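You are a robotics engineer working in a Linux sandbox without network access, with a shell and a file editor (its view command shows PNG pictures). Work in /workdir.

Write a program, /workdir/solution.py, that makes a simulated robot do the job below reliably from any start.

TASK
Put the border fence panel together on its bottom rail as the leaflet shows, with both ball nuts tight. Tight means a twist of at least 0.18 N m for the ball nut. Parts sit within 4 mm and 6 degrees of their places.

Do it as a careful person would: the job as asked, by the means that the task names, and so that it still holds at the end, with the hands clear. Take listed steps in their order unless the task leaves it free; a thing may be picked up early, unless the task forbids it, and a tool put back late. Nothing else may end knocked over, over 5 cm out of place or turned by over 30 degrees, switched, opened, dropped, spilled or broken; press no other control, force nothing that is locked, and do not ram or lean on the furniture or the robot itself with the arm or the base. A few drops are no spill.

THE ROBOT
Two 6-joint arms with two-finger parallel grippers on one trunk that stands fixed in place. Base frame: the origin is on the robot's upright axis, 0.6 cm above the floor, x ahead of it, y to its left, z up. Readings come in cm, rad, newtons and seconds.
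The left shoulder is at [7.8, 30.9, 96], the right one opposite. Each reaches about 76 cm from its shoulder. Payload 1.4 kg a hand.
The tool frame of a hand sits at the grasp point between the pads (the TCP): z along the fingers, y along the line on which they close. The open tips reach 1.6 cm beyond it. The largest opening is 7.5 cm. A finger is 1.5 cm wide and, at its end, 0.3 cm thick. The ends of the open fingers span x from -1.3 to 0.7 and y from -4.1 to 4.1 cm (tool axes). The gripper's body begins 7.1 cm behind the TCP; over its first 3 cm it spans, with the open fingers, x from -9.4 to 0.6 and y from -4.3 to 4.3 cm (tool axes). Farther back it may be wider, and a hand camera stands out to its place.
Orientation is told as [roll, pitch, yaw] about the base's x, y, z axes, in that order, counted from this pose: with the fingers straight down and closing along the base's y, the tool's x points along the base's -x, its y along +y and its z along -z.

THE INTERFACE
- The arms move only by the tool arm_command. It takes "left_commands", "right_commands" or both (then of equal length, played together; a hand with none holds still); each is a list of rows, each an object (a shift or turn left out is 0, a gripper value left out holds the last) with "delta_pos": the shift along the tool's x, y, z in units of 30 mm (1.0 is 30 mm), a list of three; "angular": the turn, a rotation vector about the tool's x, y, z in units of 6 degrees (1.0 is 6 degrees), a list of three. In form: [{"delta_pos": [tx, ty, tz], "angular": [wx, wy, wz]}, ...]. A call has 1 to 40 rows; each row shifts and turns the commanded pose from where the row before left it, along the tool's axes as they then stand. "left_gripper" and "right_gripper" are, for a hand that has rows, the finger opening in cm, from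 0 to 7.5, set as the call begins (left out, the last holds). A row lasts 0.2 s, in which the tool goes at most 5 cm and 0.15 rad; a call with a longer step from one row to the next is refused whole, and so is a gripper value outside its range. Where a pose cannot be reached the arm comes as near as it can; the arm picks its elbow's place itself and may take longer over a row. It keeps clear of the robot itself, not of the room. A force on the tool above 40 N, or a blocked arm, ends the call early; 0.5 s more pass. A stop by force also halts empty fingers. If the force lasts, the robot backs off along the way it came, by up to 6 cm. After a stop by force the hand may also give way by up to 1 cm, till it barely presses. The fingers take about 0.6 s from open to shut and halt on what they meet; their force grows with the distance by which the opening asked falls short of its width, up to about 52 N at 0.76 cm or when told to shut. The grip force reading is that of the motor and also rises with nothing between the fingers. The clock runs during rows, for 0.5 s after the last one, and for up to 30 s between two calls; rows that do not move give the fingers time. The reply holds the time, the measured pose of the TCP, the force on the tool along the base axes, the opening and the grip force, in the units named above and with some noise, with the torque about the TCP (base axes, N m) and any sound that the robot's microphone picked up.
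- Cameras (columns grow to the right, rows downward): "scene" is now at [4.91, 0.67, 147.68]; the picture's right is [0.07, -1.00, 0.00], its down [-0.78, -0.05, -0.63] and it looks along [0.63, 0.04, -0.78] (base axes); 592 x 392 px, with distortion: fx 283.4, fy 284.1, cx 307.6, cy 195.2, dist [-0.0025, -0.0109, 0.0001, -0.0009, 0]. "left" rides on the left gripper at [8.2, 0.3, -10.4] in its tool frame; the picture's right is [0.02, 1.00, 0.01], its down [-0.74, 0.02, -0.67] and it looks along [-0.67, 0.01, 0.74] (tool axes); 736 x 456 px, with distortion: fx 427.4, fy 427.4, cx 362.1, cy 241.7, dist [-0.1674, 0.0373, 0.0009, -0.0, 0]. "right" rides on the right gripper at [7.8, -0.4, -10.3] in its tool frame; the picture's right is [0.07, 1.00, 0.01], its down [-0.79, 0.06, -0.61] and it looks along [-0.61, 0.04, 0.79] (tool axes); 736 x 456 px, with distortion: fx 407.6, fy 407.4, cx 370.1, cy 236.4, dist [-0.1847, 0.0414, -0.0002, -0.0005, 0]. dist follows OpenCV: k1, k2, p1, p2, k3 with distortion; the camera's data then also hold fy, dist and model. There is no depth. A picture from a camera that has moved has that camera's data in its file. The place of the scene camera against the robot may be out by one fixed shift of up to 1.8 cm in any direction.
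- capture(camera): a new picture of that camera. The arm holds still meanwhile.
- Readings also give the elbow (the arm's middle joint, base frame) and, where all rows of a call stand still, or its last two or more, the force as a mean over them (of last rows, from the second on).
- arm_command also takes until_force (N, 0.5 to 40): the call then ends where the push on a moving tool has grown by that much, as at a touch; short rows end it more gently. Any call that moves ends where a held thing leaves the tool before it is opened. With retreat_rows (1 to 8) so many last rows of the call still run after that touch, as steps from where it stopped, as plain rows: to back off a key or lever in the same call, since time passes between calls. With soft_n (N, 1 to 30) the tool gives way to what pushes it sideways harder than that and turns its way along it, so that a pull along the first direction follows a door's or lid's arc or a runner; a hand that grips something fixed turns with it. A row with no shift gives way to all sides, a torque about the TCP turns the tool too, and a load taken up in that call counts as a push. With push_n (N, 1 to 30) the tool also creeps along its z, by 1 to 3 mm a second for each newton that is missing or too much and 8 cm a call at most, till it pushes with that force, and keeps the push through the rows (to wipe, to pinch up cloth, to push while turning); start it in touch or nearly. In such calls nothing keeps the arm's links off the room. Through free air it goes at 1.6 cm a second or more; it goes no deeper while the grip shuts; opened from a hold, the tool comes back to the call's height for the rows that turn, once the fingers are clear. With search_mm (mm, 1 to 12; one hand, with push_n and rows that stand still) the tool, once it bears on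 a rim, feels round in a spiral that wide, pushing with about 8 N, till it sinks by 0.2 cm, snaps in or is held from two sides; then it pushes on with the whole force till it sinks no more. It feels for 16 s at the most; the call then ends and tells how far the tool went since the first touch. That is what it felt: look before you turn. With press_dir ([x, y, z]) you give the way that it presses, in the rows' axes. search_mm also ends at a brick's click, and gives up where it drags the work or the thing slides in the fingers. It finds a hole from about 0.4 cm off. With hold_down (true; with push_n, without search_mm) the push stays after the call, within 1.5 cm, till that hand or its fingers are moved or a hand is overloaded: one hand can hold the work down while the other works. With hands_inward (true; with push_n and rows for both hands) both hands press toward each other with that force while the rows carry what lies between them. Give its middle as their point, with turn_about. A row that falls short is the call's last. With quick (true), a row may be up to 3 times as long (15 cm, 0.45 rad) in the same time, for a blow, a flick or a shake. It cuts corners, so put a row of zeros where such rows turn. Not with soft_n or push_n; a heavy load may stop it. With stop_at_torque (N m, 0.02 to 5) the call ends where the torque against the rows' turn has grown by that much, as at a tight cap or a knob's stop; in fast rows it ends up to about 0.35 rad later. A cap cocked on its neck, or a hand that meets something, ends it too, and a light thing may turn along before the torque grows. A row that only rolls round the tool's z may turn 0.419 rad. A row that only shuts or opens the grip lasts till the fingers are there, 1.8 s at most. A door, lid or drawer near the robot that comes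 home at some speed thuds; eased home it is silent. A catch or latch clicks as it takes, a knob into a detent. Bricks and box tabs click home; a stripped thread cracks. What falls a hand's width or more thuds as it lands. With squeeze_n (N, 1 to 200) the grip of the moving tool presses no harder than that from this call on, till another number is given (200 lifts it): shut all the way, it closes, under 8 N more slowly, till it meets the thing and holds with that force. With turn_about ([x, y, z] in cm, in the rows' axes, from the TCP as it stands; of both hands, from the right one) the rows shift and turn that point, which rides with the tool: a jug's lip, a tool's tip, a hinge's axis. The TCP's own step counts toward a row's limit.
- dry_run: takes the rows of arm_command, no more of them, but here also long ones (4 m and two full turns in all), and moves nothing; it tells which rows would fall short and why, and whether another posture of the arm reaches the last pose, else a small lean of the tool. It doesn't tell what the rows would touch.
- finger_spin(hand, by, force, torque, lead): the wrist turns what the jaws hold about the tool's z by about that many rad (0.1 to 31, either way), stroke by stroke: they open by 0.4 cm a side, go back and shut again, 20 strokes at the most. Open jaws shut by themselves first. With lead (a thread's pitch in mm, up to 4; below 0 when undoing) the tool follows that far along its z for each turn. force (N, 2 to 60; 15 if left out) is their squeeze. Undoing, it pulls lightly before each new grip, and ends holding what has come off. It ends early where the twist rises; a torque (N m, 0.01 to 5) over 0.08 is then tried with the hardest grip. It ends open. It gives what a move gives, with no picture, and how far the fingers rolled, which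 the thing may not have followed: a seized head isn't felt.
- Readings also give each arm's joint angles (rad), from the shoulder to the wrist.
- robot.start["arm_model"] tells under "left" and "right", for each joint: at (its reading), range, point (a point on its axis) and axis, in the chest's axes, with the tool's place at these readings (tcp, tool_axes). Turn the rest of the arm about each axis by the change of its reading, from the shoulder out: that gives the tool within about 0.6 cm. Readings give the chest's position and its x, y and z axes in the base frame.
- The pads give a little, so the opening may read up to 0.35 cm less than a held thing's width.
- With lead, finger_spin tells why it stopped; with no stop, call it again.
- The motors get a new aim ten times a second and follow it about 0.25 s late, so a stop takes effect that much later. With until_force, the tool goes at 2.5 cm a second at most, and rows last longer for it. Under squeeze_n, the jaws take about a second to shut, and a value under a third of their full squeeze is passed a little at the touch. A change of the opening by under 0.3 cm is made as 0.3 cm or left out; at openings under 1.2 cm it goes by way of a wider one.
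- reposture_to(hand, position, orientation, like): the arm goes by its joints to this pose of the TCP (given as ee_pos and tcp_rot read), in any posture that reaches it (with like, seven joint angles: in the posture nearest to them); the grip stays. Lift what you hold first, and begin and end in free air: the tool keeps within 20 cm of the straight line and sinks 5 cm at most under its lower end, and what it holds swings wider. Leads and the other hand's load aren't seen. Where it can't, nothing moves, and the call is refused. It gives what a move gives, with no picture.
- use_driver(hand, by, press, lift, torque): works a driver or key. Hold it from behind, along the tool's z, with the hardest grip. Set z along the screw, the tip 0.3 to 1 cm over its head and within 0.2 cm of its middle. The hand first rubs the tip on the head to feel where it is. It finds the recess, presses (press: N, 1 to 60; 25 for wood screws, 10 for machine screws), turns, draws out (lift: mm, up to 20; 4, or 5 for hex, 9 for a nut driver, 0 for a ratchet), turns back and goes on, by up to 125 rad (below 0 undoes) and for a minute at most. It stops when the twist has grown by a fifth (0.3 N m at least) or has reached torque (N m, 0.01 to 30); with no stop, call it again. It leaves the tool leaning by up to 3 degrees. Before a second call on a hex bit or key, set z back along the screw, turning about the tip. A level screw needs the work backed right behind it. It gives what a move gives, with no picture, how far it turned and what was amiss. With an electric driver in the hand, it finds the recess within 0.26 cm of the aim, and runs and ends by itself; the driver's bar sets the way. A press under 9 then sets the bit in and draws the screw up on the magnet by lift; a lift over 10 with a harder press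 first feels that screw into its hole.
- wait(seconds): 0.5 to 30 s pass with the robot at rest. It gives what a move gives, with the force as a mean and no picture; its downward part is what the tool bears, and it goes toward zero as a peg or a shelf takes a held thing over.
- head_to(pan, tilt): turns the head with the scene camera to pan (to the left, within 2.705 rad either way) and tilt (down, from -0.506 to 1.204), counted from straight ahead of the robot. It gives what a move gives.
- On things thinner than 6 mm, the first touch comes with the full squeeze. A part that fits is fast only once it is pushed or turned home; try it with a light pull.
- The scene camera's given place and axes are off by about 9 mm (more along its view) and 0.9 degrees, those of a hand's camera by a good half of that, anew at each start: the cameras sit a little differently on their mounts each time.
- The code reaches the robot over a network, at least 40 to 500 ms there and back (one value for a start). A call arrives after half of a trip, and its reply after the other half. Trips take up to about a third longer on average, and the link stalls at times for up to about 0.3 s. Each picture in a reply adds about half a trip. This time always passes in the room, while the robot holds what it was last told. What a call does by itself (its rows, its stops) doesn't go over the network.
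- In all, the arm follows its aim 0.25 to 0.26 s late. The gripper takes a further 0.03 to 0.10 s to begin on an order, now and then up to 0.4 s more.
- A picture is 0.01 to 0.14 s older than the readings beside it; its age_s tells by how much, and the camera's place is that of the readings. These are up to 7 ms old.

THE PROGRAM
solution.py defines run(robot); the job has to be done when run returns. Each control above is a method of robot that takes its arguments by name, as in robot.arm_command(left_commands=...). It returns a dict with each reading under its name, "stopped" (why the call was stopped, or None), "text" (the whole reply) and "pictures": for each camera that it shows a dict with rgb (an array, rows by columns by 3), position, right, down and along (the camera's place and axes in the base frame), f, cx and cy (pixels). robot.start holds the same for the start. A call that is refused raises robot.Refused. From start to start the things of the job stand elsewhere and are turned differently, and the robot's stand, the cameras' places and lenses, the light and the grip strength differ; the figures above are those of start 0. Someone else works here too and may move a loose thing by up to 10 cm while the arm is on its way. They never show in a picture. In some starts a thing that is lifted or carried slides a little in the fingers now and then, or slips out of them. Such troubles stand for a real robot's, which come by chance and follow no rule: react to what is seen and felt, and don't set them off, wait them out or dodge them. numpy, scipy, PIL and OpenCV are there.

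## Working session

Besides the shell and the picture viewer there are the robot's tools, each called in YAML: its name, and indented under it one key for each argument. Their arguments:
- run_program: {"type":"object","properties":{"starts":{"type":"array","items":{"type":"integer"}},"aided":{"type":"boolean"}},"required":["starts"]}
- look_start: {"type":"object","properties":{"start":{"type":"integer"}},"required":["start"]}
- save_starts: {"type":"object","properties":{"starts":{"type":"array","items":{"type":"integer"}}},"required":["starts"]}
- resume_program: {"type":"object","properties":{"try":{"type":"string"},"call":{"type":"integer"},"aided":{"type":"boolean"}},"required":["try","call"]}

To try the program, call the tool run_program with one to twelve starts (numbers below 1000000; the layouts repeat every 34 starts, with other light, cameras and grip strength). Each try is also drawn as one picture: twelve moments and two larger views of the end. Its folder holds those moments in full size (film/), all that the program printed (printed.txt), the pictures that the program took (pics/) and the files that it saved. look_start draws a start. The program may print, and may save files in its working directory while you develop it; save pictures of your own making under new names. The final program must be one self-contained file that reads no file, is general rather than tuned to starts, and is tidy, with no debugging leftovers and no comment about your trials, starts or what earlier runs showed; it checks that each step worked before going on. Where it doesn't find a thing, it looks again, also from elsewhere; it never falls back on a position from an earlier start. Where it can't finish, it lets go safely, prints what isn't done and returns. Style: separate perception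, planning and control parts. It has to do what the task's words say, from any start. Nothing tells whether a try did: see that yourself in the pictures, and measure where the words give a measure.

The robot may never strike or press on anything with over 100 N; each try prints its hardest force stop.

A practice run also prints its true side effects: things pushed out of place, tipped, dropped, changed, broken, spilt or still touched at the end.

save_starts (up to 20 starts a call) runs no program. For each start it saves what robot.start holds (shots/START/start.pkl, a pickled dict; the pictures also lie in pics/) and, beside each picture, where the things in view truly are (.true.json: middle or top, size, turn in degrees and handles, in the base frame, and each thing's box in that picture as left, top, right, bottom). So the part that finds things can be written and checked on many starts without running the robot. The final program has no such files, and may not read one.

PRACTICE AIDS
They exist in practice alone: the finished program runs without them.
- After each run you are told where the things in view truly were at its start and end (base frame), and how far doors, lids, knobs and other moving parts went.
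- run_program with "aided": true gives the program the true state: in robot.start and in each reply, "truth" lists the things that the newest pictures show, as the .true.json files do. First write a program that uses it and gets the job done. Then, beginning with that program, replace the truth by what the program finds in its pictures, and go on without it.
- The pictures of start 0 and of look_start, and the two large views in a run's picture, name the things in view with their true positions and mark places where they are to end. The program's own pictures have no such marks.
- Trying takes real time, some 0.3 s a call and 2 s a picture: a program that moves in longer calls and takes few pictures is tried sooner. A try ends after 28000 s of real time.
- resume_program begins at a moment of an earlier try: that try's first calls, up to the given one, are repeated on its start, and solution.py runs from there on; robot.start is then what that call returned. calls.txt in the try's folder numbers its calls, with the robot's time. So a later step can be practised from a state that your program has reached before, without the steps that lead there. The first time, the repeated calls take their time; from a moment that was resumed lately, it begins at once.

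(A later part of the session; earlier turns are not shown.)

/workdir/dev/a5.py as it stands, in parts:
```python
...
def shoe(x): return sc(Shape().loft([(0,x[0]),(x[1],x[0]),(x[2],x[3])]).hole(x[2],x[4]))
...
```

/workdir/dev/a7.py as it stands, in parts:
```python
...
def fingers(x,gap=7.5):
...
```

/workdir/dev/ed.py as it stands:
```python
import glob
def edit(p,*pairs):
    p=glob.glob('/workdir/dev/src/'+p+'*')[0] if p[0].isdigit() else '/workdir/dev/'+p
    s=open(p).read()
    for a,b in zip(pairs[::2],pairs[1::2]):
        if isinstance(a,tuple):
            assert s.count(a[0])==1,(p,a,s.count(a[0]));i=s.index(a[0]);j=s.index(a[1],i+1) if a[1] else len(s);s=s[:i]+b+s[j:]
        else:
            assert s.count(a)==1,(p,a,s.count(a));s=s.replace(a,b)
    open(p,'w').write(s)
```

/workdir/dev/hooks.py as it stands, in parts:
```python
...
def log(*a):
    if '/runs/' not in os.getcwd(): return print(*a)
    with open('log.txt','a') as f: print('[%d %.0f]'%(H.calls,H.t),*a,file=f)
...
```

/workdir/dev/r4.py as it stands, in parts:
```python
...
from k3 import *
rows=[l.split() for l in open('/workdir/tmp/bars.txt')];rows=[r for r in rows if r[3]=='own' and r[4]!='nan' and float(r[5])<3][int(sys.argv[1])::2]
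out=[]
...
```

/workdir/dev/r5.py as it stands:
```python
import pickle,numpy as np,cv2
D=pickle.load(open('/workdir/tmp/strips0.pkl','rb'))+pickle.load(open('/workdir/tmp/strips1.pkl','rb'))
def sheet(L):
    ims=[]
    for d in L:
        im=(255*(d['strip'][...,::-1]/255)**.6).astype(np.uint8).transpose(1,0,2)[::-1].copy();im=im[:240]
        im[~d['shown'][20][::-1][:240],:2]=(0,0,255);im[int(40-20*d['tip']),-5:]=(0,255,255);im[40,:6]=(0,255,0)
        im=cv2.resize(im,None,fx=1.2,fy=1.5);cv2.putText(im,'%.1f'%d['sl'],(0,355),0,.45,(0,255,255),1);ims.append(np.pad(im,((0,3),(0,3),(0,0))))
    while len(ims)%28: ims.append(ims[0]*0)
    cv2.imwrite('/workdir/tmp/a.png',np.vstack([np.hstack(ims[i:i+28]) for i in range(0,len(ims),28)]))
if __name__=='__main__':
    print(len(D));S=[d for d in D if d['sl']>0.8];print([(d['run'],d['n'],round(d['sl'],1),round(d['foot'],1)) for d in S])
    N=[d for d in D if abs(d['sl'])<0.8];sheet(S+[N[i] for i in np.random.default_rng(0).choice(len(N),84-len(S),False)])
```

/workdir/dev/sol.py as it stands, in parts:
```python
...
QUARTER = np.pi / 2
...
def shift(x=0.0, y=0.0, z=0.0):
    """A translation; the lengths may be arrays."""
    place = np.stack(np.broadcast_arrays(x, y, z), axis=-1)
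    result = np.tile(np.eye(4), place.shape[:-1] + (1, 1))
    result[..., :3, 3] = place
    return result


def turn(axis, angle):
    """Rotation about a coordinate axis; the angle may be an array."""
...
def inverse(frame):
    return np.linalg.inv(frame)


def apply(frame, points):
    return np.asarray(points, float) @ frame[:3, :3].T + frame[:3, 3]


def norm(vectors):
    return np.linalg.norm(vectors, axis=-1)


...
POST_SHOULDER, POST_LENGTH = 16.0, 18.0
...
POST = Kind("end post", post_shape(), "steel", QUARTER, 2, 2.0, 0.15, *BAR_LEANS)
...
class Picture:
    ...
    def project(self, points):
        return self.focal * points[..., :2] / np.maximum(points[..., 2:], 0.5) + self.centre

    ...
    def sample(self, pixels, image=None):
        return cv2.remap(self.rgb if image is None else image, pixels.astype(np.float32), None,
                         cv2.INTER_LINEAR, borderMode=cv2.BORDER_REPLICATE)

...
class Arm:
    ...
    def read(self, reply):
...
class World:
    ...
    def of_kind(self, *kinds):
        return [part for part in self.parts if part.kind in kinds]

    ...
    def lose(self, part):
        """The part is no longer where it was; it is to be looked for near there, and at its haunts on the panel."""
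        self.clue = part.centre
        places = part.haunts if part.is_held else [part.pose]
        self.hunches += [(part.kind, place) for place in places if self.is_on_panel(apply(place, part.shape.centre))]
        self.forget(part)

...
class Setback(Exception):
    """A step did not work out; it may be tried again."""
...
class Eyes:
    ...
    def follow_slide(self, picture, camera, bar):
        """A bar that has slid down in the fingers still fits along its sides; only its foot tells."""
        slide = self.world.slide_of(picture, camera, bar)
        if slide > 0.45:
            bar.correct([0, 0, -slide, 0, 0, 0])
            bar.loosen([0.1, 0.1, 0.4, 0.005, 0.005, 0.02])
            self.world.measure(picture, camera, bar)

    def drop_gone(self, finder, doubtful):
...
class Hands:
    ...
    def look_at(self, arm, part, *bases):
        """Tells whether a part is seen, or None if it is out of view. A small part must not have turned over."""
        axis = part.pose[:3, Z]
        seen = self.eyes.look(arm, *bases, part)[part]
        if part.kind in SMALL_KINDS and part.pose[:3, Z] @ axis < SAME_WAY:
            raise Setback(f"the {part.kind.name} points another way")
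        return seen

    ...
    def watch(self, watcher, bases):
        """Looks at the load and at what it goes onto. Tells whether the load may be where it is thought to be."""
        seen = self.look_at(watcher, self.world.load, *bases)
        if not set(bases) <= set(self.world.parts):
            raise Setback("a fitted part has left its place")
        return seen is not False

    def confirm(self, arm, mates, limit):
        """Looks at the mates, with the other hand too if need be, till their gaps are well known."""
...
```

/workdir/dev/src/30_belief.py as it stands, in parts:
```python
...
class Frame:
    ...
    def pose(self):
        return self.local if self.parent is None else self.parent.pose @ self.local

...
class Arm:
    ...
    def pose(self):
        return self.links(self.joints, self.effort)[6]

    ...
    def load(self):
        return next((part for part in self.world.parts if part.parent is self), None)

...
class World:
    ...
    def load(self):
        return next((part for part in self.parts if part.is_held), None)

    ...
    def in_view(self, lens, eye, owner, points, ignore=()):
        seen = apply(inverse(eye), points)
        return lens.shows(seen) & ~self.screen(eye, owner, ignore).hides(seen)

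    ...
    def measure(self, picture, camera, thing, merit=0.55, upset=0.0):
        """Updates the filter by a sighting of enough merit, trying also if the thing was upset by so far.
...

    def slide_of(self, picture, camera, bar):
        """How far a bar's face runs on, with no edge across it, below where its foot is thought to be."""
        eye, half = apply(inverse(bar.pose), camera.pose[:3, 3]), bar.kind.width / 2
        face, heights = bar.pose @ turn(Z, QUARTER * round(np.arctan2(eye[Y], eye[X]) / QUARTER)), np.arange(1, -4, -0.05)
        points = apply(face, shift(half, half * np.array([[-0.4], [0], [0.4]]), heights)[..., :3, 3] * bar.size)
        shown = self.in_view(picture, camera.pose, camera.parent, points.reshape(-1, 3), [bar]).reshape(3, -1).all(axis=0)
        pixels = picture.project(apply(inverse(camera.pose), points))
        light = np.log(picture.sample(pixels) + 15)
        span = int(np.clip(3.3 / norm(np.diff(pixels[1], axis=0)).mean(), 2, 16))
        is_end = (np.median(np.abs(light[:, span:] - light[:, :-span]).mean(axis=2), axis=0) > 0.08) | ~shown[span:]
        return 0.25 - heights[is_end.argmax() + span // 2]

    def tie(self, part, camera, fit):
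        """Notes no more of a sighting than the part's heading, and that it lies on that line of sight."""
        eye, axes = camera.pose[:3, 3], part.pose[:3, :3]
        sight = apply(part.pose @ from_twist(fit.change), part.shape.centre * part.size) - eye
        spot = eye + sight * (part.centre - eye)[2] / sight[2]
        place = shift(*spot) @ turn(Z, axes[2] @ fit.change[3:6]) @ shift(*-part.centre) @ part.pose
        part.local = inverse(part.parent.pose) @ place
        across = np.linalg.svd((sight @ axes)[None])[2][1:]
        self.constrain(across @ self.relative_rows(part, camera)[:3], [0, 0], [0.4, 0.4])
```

View /workdir/tmp/a.png

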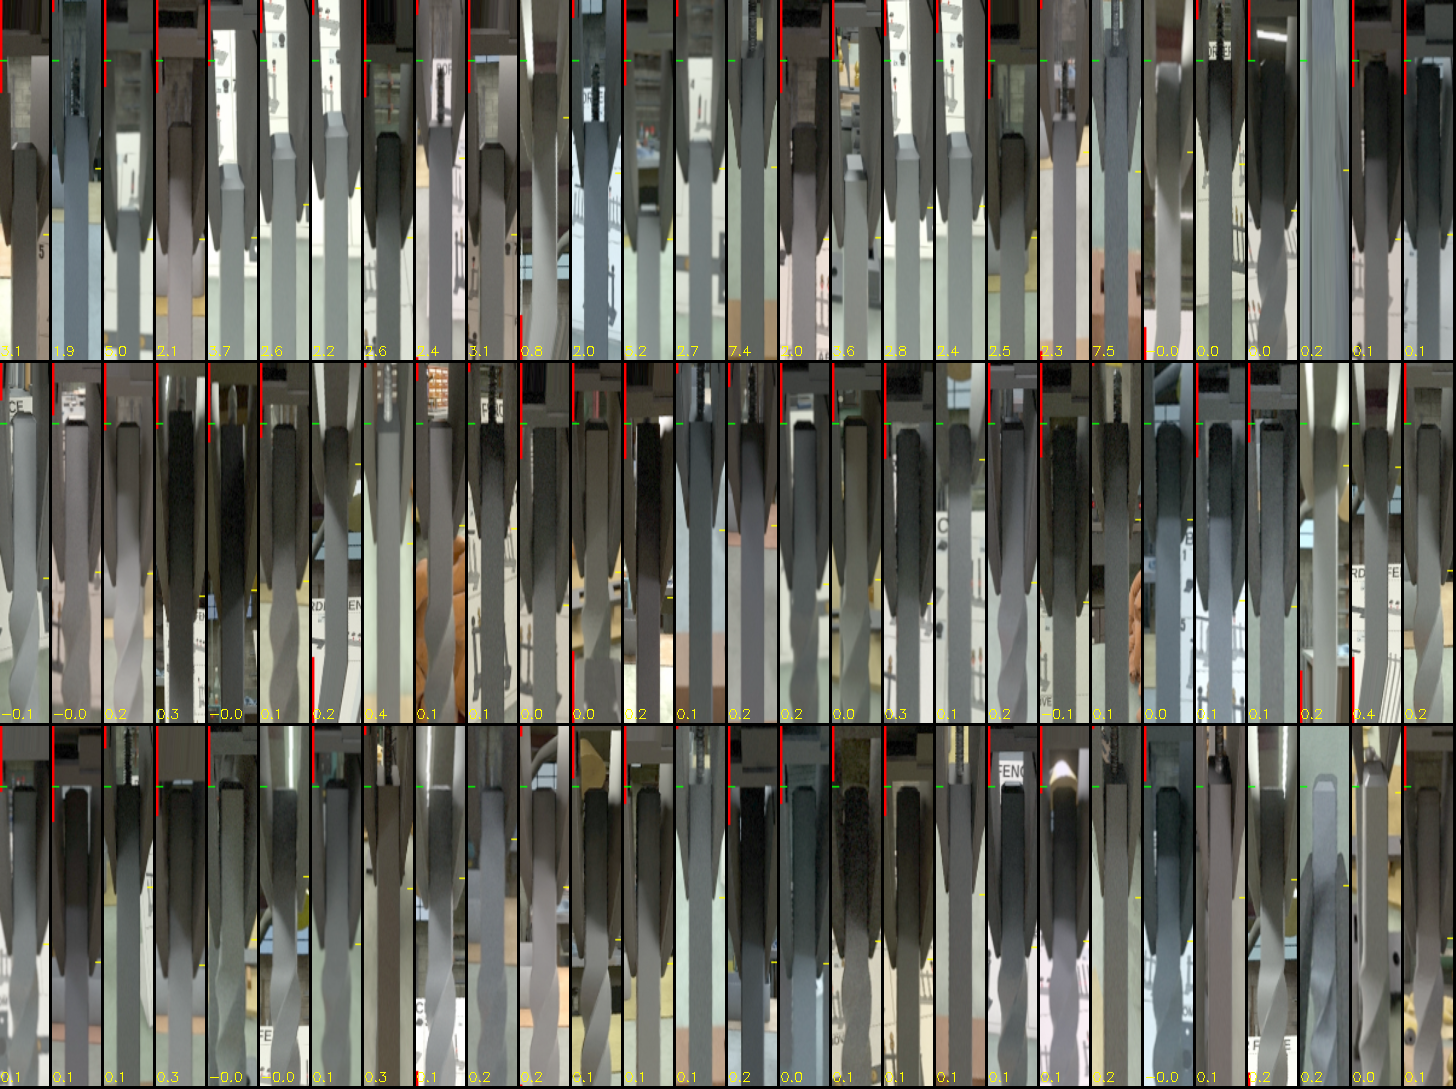

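```bash
cd /workdir/dev; cat > r6.py <<'E'
from r5 import *
h=np.arange(-10,2,0.05)[:240]
def est(d,pxs,thr,mode):
    lo=int((min(d['tip'],-2)+0.2+10)/0.05);lo=max(lo,0)
    cols=[16,20,24] if mode==0 else list(range(15,26))
    L=np.log(d['strip'][cols,lo:240]+15);sh=d['shown'][cols,lo:240].all(0);hh=h[lo:]
    span=int(np.clip(pxs/np.linalg.norm(np.diff(d['px'][lo:200],axis=0),axis=1).mean(),2,16))
    e=np.median(np.abs(L[:,span:]-L[:,:-span]).mean(2),0) if mode==0 else np.abs(np.median(L[:,span:]-L[:,:-span],0)).mean(1)
    ok=np.logical_and.accumulate(sh[span:])&(hh[span:]<-0.8)
    if not ok.any(): return 0,0
    e=e*ok;i=(e>thr).argmax()
    return e.max(),(-hh[i+span//2] if e.max()>thr else 0)
for mode in (0,1):
    R=[(est(d,3.3,0.17,mode),d) for d in D]
    print('slid',' '.join('%.1f:%.2f:%.1f'%(d['sl'],e,s) for (e,s),d in R if d['sl']>0.8))
    N=sorted([(e,s,d['sl'],d['run'][1:].replace('start',''),d['n']) for (e,s),d in R if d['sl']<=0.8],reverse=True);print(' '.join('%.2f/%.1f/%.1f@%s:%s'%n for n in N[:20]));print(np.percentile([n[0] for n in N],[50,90,95,98]))
E
python3 r6.py
```

```text
slid 3.1:0.61:3.0 1.9:0.64:1.9 5.0:1.27:5.1 2.1:0.51:4.0 3.7:0.41:4.3 2.6:0.61:3.3 2.2:0.34:2.6 2.6:1.15:2.6 2.4:0.61:2.3 3.1:1.37:3.0 0.8:0.07:0.0 2.0:1.11:2.1 5.2:1.39:5.3 2.7:0.60:2.8 7.4:0.05:0.0 2.0:0.72:3.9 3.6:0.97:4.1 2.8:0.55:3.3 2.4:0.52:3.3 2.5:1.08:2.7 2.3:0.83:2.1 7.5:0.10:0.0
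0.47/1.7/-0.1@58_119:78 0.41/1.5/0.1@47_49:48 0.40/2.1/0.3@58_104:70 0.39/1.9/0.1@47_49:59 0.38/2.1/0.1@56_110:78 0.37/3.2/0.0@46_8:57 0.37/1.7/0.1@58_109:54 0.37/1.8/0.1@46_8:70 0.36/3.3/0.1@52_63:66 0.36/4.2/0.2@56_110:65 0.36/1.3/0.1@56_111:64 0.35/1.1/0.1@56_111:63 0.35/1.9/0.0@46_8:71 0.35/4.3/0.2@46_55:126 0.34/3.0/0.1@47_49:68 0.34/4.1/0.1@46_55:125 0.34/2.6/0.2@52_56:72 0.34/5.4/0.1@52_61:48 0.33/0.9/0.1@47_69:71 0.33/1.6/0.1@56_111:52
[0.11911297 0.2326236  0.27650755 0.339118  ]
slid 3.1:0.61:3.0 1.9:0.29:1.9 5.0:1.27:5.1 2.1:0.47:2.3 3.7:0.44:4.3 2.6:0.62:3.3 2.2:0.56:2.6 2.6:1.13:2.6 2.4:0.46:2.3 3.1:1.38:3.0 0.8:0.08:0.0 2.0:0.36:2.1 5.2:1.37:5.3 2.7:0.60:2.8 7.4:0.03:0.0 2.0:0.67:3.9 3.6:0.97:3.7 2.8:0.54:3.3 2.4:0.54:3.3 2.5:0.96:2.7 2.3:0.54:1.8 7.5:0.05:0.0
0.48/1.7/-0.1@58_119:78 0.40/1.5/0.1@47_49:48 0.39/1.2/0.3@58_104:70 0.38/1.9/0.1@47_49:59 0.37/3.3/0.1@52_63:66 0.37/2.1/0.1@56_110:78 0.36/1.8/0.1@46_8:70 0.36/3.2/0.0@46_8:57 0.35/1.0/0.2@46_53:73 0.35/1.1/0.1@56_111:63 0.35/1.9/0.0@46_8:71 0.34/4.1/0.1@46_55:125 0.34/3.0/0.1@47_49:68 0.34/1.2/0.1@46_55:154 0.34/1.3/0.1@56_111:64 0.33/1.5/0.1@47_51:85 0.33/1.7/0.1@58_109:54 0.33/4.1/0.1@56_110:129 0.33/2.6/0.1@47_49:69 0.33/4.3/0.2@46_55:126
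[0.08547171 0.21905301 0.26154952 0.32870539]
```

```bash
cd /workdir/dev; python3 - <<'E'
s=open('r6.py').read()
s=s.replace("e=np.median(np.abs(L[:,span:]-L[:,:-span]).mean(2),0) if mode==0 else np.abs(np.median(L[:,span:]-L[:,:-span],0)).mean(1)","e=np.median((L[:,span:]-L[:,:-span]).mean(2),0);e=np.maximum(e,-e*0.4*mode)").replace("cols=[16,20,24] if mode==0 else list(range(15,26))","cols=[16,20,24]").replace('0.17','0.25')
open('r6.py','w').write(s)
E
python3 r6.py
```

```text
slid 3.1:0.61:3.0 1.9:0.32:1.9 5.0:0.68:5.1 2.1:0.51:2.1 3.7:0.41:4.3 2.6:0.61:3.3 2.2:0.34:2.6 2.6:1.15:2.4 2.4:0.61:2.3 3.1:1.37:2.8 0.8:0.03:0.0 2.0:0.89:2.1 5.2:1.04:5.1 2.7:0.60:2.8 7.4:0.02:0.0 2.0:0.72:2.1 3.6:0.97:3.7 2.8:0.55:3.3 2.4:0.52:3.3 2.5:1.08:2.5 2.3:0.83:2.0 7.5:0.05:0.0
0.40/1.1/0.3@58_104:70 0.28/1.5/0.1@52_61:80 0.27/2.0/0.1@56_110:129 0.26/1.3/0.0@46_55:132 0.23/0.0/0.5@46_36:84 0.23/0.0/0.2@58_104:109 0.22/0.0/0.0@52_58:62 0.21/0.0/-0.1@47_71:89 0.20/0.0/0.0@46_54:75 0.20/0.0/0.2@46_55:126 0.19/0.0/0.3@47_48:83 0.19/0.0/0.1@52_61:48 0.19/0.0/0.0@52_63:72 0.18/0.0/0.1@52_61:65 0.18/0.0/0.1@46_55:108 0.18/0.0/-0.0@52_61:54 0.18/0.0/0.2@52_61:47 0.17/0.0/0.3@58_118:56 0.17/0.0/-0.0@47_48:56 0.17/0.0/0.1@58_104:110
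[0.05266039 0.12126756 0.14744885 0.17533031]
slid 3.1:0.61:3.0 1.9:0.32:1.9 5.0:0.68:5.1 2.1:0.51:2.1 3.7:0.41:4.3 2.6:0.61:3.3 2.2:0.34:2.6 2.6:1.15:2.4 2.4:0.61:2.3 3.1:1.37:2.8 0.8:0.03:0.0 2.0:0.89:2.1 5.2:1.04:5.1 2.7:0.60:2.8 7.4:0.02:0.0 2.0:0.72:2.1 3.6:0.97:3.7 2.8:0.55:3.3 2.4:0.52:3.3 2.5:1.08:2.5 2.3:0.83:2.0 7.5:0.05:0.0
0.40/1.1/0.3@58_104:70 0.28/1.5/0.1@52_61:80 0.27/2.0/0.1@56_110:129 0.26/1.3/0.0@46_55:132 0.23/0.0/0.5@46_36:84 0.23/0.0/0.2@58_104:109 0.22/0.0/0.0@52_58:62 0.21/0.0/-0.1@47_71:89 0.20/0.0/0.0@46_54:75 0.20/0.0/0.2@46_55:126 0.19/0.0/0.3@47_48:83 0.19/0.0/0.1@52_61:48 0.19/0.0/0.0@52_63:72 0.19/0.0/-0.1@58_119:78 0.18/0.0/0.1@52_61:65 0.18/0.0/0.1@46_55:108 0.18/0.0/-0.0@52_61:54 0.18/0.0/0.2@52_61:47 0.17/0.0/0.3@58_118:56 0.17/0.0/-0.0@47_48:56
[0.06444454 0.13121974 0.15026695 0.17600053]
```

```bash
cd /workdir/dev; cp -r src src_v10; python3 - <<'E'
from ed import edit
edit('30', ('    def slide_of(self','    def tie(self'), '''    def edges_across(self, picture, camera, bar, start, stop):
        """Heights along a bar's face, and for three lines on it, how much lighter each colour turns there (NaN if hidden)."""
        eye, half = apply(inverse(bar.pose), camera.pose[:3, 3]), bar.kind.width / 2
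        face = bar.pose @ turn(Z, QUARTER * round(np.arctan2(eye[Y], eye[X]) / QUARTER))
        heights = np.arange(start, stop, 0.05 * np.sign(stop - start))
        points = apply(face, shift(half, half * np.array([[-0.4], [0], [0.4]]), heights)[..., :3, 3] * bar.size)
        shown = self.in_view(picture, camera.pose, camera.parent, points.reshape(-1, 3), [bar]).reshape(3, -1).all(axis=0)
        pixels = picture.project(apply(inverse(camera.pose), points))
        light = np.log(picture.sample(pixels) + 15)
        span = int(np.clip(3.3 / norm(np.diff(pixels[1], axis=0)).mean(), 2, 16))
        return heights[span // 2:], np.where(shown[span:, None], light[:, span:] - light[:, :-span], np.nan)

    def slide_by_foot(self, picture, camera, bar):
        """How far a bar's face runs on, with no edge across it, below where its foot is thought to be."""
        heights, edges = self.edges_across(picture, camera, bar, 1, -4)
        return 0.25 - heights[(np.median(np.abs(edges).mean(axis=2), axis=0) < 0.08).argmin()]

    def slide_by_head(self, picture, camera, bar):
        """How far short of its head a bar clearly ends between the fingers. The hand's shadow only darkens it somewhat."""
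        head = POST_SHOULDER if bar.kind is POST else bar.shape.extent[2]
        grip = min(apply(inverse(bar.local), (0, 0, 1))[Z] / bar.size, head - 2)
        heights, edges = self.edges_across(picture, camera, bar, grip + 0.2, head)
        lighter = np.median(edges.mean(axis=2), axis=0)
        end = ((-0.75 < lighter) & (lighter < 0.3)).argmin()
        return head - heights[end] if abs(lighter[end]) > 0.3 and head - heights[end] > 1.3 else 0

''')
edit('65','''only its foot tells."""
        slide = self.world.slide_of(picture, camera, bar)
''','''only its ends tell."""
        world = self.world
        slide = camera.parent is bar.parent and world.slide_by_head(picture, camera, bar)
        slide = slide or world.slide_by_foot(picture, camera, bar)
''','''            self.world.measure(picture, camera, bar)
''','''            world.measure(picture, camera, bar)
''')
E
sed -i 's/return head - heights\[end\] if abs(lighter\[end\]) > 0.3 and/return head - heights[end] if end and np.isfinite(lighter[end]) and/' src/30_belief.py
python3 build.py; cat > r7.py <<'E'
from k3 import *
rows=[l.split() for l in open('/workdir/tmp/bars.txt')];rows=[r for r in rows if r[3]=='own'][int(sys.argv[1])::2]
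k=0
for run,n,kind,_,sl,off in rows:
    w,a,pic,r=load(run,int(n));bar=w.load;cam=a.camera
    if not 0.6*bar.kind.width<a.opening<1.45*bar.kind.width: continue
    f=w.measure(pic,cam,bar,0.5,True)
    if not f or f.merit<0.5: continue
    ts=[t for t in r['truth'] if t['name']==bar.kind.name];sl=np.nan;k+=1
    if ts: t=min(ts,key=lambda t:norm(np.array(t['centre'])-bar.centre));sl=(bar.centre-np.array(t['centre']))@bar.pose[:3,2]
    s=w.slide_by_head(pic,cam,bar);s2=w.slide_by_foot(pic,cam,bar)
    if s or s2>.45 or sl>1: print('%s:%s %.1f:%.1f/%.1f'%(run[1:].replace('start',''),n,sl,s,s2),end='; ')
print(k)
E
(OMP_NUM_THREADS=1 timeout 570 python3 r7.py 0 & OMP_NUM_THREADS=1 timeout 570 python3 r7.py 1; wait); grep -oE "^[^/]*|pic [0-9]+ (left|right) d[0-9./]+ (!?bo:[0-9./]+ )?!sh:[0-9./]+" ../tmp/shoe_lines.txt | grep -B1 pic | tr '\n' ' '
```

```text
46_13:53 3.1:2.8/-0.7; 46_45:104 2.0:2.1/-0.7; 58_107:78 5.2:5.1/-0.7; 58_107:82 2.7:2.8/-0.7; 58_109:90 7.4:0.0/0.0; 47_51:60 2.1:2.1/-0.7; 52_59:41 3.7:4.3/0.8; 52_59:45 2.6:3.3/0.3; 52_59:51 2.2:2.6/-0.5; 56_91:51 2.6:2.5/-0.7; 56_97:93 2.4:2.3/-0.7; 58_106:100 6.6:0.0/-0.0; 482
46_13:52 3.1:3.0/-0.7; 46_45:103 1.9:1.5/-0.7; 47_43:62 0.1:0.0/0.6; 58_107:79 5.0:5.1/-0.7; 58_109:91 6.7:0.0/0.1; 47_51:61 2.0:2.1/-0.7; 52_59:40 3.6:3.7/-0.5; 52_59:42 2.8:3.3/-0.5; 52_59:48 2.4:2.4/0.1; 56_91:50 2.5:2.5/-0.7; 56_97:92 2.3:2.1/-0.7; 58_106:99 7.5:0.0/-0.2; 484
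052_start59 pic 41 left d0.14/0.14 bo:0.97/4 !sh:0.51/1 052_start59 pic 43 right d0.04/0.15 bo:0.94/1 !sh:0.41/5 -- 052_start59 pic 46 right d0.11/0.14 bo:0.87/4 !sh:0.51/6 -- 058_start107 pic 80 right d0.06/0.14 bo:0.93/1 !sh:0.41/7 058_start107 pic 81 right d0.07/0.14 bo:0.97/2 !sh:0.28/9 -- 058_start108 pic 68 left d0.07/0.14 bo:0.98/1 !sh:0.40/5 -- 058_start120 pic 70 right d0.06/0.13 bo:0.99/1 !sh:0.57/2 
```

```bash
cd /workdir/dev; sed -n 62,106p src/30_belief.py; grep -E " pic (6[6-9]|7[01]) " ../runs/058_start108/log.txt | cut -c1-150
```

```text
class Part(Frame):
    """A thing on the bench. It has a seat once it is fitted.

    A loose part is only a suspect till a hand has seen it, and is sure once seen from a second side.
    The haunts of a held part are the poses that it came from and is bound for.
    """
    is_tight, clamped_at = False, 0.0

    def __init__(self, world, kind, place, parent):
        super().__init__(world, inverse(parent.pose) @ place, np.zeros(6), parent)
        self.kind, self.shape, self.seat, self.setbacks, self.haunts = kind, kind.shape, None, 0, []
        self.certainty, self.first_bearing = SURE if kind in FIXTURES else SUSPECT, None
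        world.parts.append(self)

    def correct(self, change):
        """A nut's turn about its own axis cannot be seen, and is left as it is."""
        super().correct(np.r_[change[:5], 0] if self.kind is NUT else change)

    def note_sighting(self, camera):
        bearing = unit(camera.pose[:3, 3] - self.centre)
        if self.certainty == SUSPECT:
            self.certainty, self.first_bearing = SEEN, bearing
        elif self.certainty == SEEN and self.world.missing(self.kind) and bearing @ self.first_bearing < NEW_SIDE:
            self.certainty = SURE
            self.world.has_seen_pickets |= not self.world.missing(PLAIN, TWISTED)

    @property
    def size(self):
        return self.world.size_of(self.kind)

    @property
    def centre(self):
        return self.point(*self.shape.centre)

    @property
    def is_held(self):
        return isinstance(self.parent, Arm)

    @property
    def is_loose(self):
        return self.kind in LOOSE_KINDS and not (self.seat or self.is_held)

    @property
[263 585] pic 66 left d0.07/0.15 bo:0.98/7 sh:0.98/6 pl:0.95/0 sh:1.00/1
[271 600] pic 67 left d0.08/0.15 !sh:0.35/4 pu:1.00/1 sh:0.83/4 sh:0.99/11
[274 603] pic 68 left d0.07/0.14 bo:0.98/1 !sh:0.40/5 pl:1.00/0 sh:0.95/8
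[277 611] pic 69 right d0.34/0.19 bo:0.89/17 fi:0.74/3 sh:0.83/1
[278 611] pic 70 scene  !bo:0.92/6 !ba:0.81/1 !bo:1.00/0 !pu:0.92/16 !po:0.94/1 !tw:0.29/0 !tw:0.92/2 !pl:1.00/0 !fi:0.92/0 !fi:0.91/0 !fi:0.83/0 !nu:
[281 628] pic 71 scene  !bo:0.94/5 !ba:0.82/6 !bo:1.00/0 !pu:0.95/14 !po:0.98/1 !pl:0.88/1 !tw:0.97/1 !tw:0.96/2 !pl:1.00/0 !po:0.85/2 !fi:0.91/1 !fi:
```

```bash
cd /workdir/dev; python3 - <<'E'
from ed import edit
edit('30','    is_tight, clamped_at = False, 0.0\n','    is_tight, clamped_at, misses = False, 0.0, 0\n')
edit('65','''        doubtful = []
        for part in near:
            fit = fits[part]
''','''        doubtful = []
        for part in near:
            fit = fits[part]
            if fit and part in wanted:
                part.misses = 0 if seen[part] else part.misses + 1
''')
edit('70',('    def watch(self','    def confirm('),'''    def watch(self, watcher, bases):
        """Looks at the load and at what it goes onto. Tells whether they may be where they are thought to be.
        A shoe lies loose on the rail and has its colour, so it counts as gone when it is missed twice."""
        seen = self.look_at(watcher, self.world.load, *bases)
        missed = [shoe for shoe in self.world.of_kind(SHOE) if shoe in bases and shoe.misses]
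        if missed and missed[0].misses > 1:
            self.world.lose(missed[0])
        if not set(bases) <= set(self.world.parts):
            raise Setback("a fitted part has left its place")
        return seen is not False and not missed

''')
E
for s in 104 106 107 112 119 120; do echo == $s; grep -E "MOVE|SETBACK|PRACTICE" ../runs/058_start$s/log.txt | tail -5 | cut -c1-150; ls ../runs/058_start$s/ck_* | sed 's/.*ck_//' | sort -n | tail -3 | tr '\n' ' '; echo; done
```

```text
== 104
[361 872] MOVE plain picket left [79.31 14.52 93.1 ] cost 2.1 hold [ 0.01 -0.49 18.23] tilt 87 open 2.4 8.4
[440 1311] MOVE end post left [64.23  8.17 84.05] cost 0.0 hold [-0.   -0.31 13.53] tilt 52 open 3.6 -14.0
[453 1334] MOVE end post left [64.21  8.08 91.9 ] cost 0.0 hold [-0.01 -0.26 13.47] tilt 52 open 3.2 -14.0
[469 1360] MOVE end post left [68.19 15.32 84.07] cost 3.0 hold [-0.   -0.36 10.91] tilt 64 open 3.6 14.0
[480 1381] MOVE end post left [68.29 15.37 91.59] cost 2.9 hold [ 0.01 -0.24 10.96] tilt 64 open 3.2 14.0
512.pkl 518.pkl 524.pkl 
== 106
[471 1027] MOVE end post left [32.   42.72 90.52] cost 0.1 hold [ 0.16  0.   12.55] tilt 26 open 3.0 14.0
[486 1056] MOVE punched top rail left [ 38.51 -16.36  76.04] cost 0.6 hold [ 2.07 -0.    0.73] tilt 28 open 4.0 0
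[499 1078] MOVE punched top rail left [ 38.41 -16.14  79.79] cost 0.0 hold [2.06 0.   0.58] tilt 28 open 3.5 0
[500 1081] !! PRACTICE DROP punched top rail [ 39.52 -15.46  82.55]
[503 1089] SETBACK the punched top rail is not in the fingers
689.pkl 744.pkl 796.pkl 
== 107
[371 769] MOVE end post left [44.92 24.2  91.56] cost 0.0 hold [-0.   -0.25 13.19] tilt 41 open 3.1 -14.0
[387 795] MOVE end post left [47.06 31.79 84.29] cost 2.7 hold [-0.   -0.29 13.16] tilt 46 open 3.6 14.0
[397 814] MOVE end post left [46.98 31.92 91.59] cost 2.9 hold [-0.   -0.33 13.12] tilt 47 open 3.1 14.0
[399 824] !! PRACTICE DROP end post [50.07 24.44 92.68]
[402 833] SETBACK the end post is not in the fingers
555.pkl 620.pkl 677.pkl 
== 112
[334 650] MOVE end post left [38.49 38.94 91.64] cost 0.0 hold [-0.01 -0.28 13.27] tilt 40 open 3.2 -14.0
[335 652] !! PRACTICE DROP end post [41.75 37.23 93.08]
[339 664] SETBACK the end post is not in the fingers
[351 713] MOVE end post left [40.01 30.92 84.47] cost 0.0 hold [ 0.   -0.26 13.5 ] tilt 40 open 3.6 -14.0
[362 731] MOVE end post left [39.71 30.87 91.59] cost 0.0 hold [-0.02 -0.2  13.51] tilt 41 open 3.2 -14.0
393.pkl 399.pkl 405.pkl 
== 119
[844 1930] MOVE bud finial left [ 55.3  -13.82  80.48] cost 0.0 hold [-0.   -0.5   1.56] tilt 45 open 3.1 -2.8
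[859 1955] MOVE bud finial left [22.54 26.91 76.91] cost 2.6 hold [-0.08  0.14  1.84] tilt 14 open 3.4 [35.    5.   74.02]
[868 1974] MOVE bud finial left [22.62 26.82 80.44] cost 1.0 hold [-0.11  0.23  1.77] tilt 14 open 3.7 [27.   75.   74.02]
[869 1978] !! PRACTICE DROP bud finial [25.2  26.38 83.09]
[873 1996] SETBACK the bud finial is not in the fingers
895.pkl 901.pkl 907.pkl 
== 120
[374 910] MOVE twisted picket left [53.62 17.81 93.13] cost 0.0 hold [-0.   -0.32 16.59] tilt 52 open 2.3 2.8
[519 1449] MOVE end post left [45.69 26.03 84.22] cost 0.0 hold [ 0.   -0.26 12.98] tilt 40 open 3.5 -14.0
[532 1473] MOVE end post left [45.68 25.89 91.55] cost 0.0 hold [-0.01 -0.19 13.01] tilt 40 open 3.1 -14.0
[546 1498] MOVE end post right [44.43 18.35 84.22] cost 0.1 hold [ 0.29 -0.   10.51] tilt 46 open 3.5 14.0
[559 1529] MOVE end post right [44.43 18.28 91.27] cost 0.0 hold [ 0.26  0.01 10.42] tilt 46 open 3.1 14.0
588.pkl 594.pkl 600.pkl 
```

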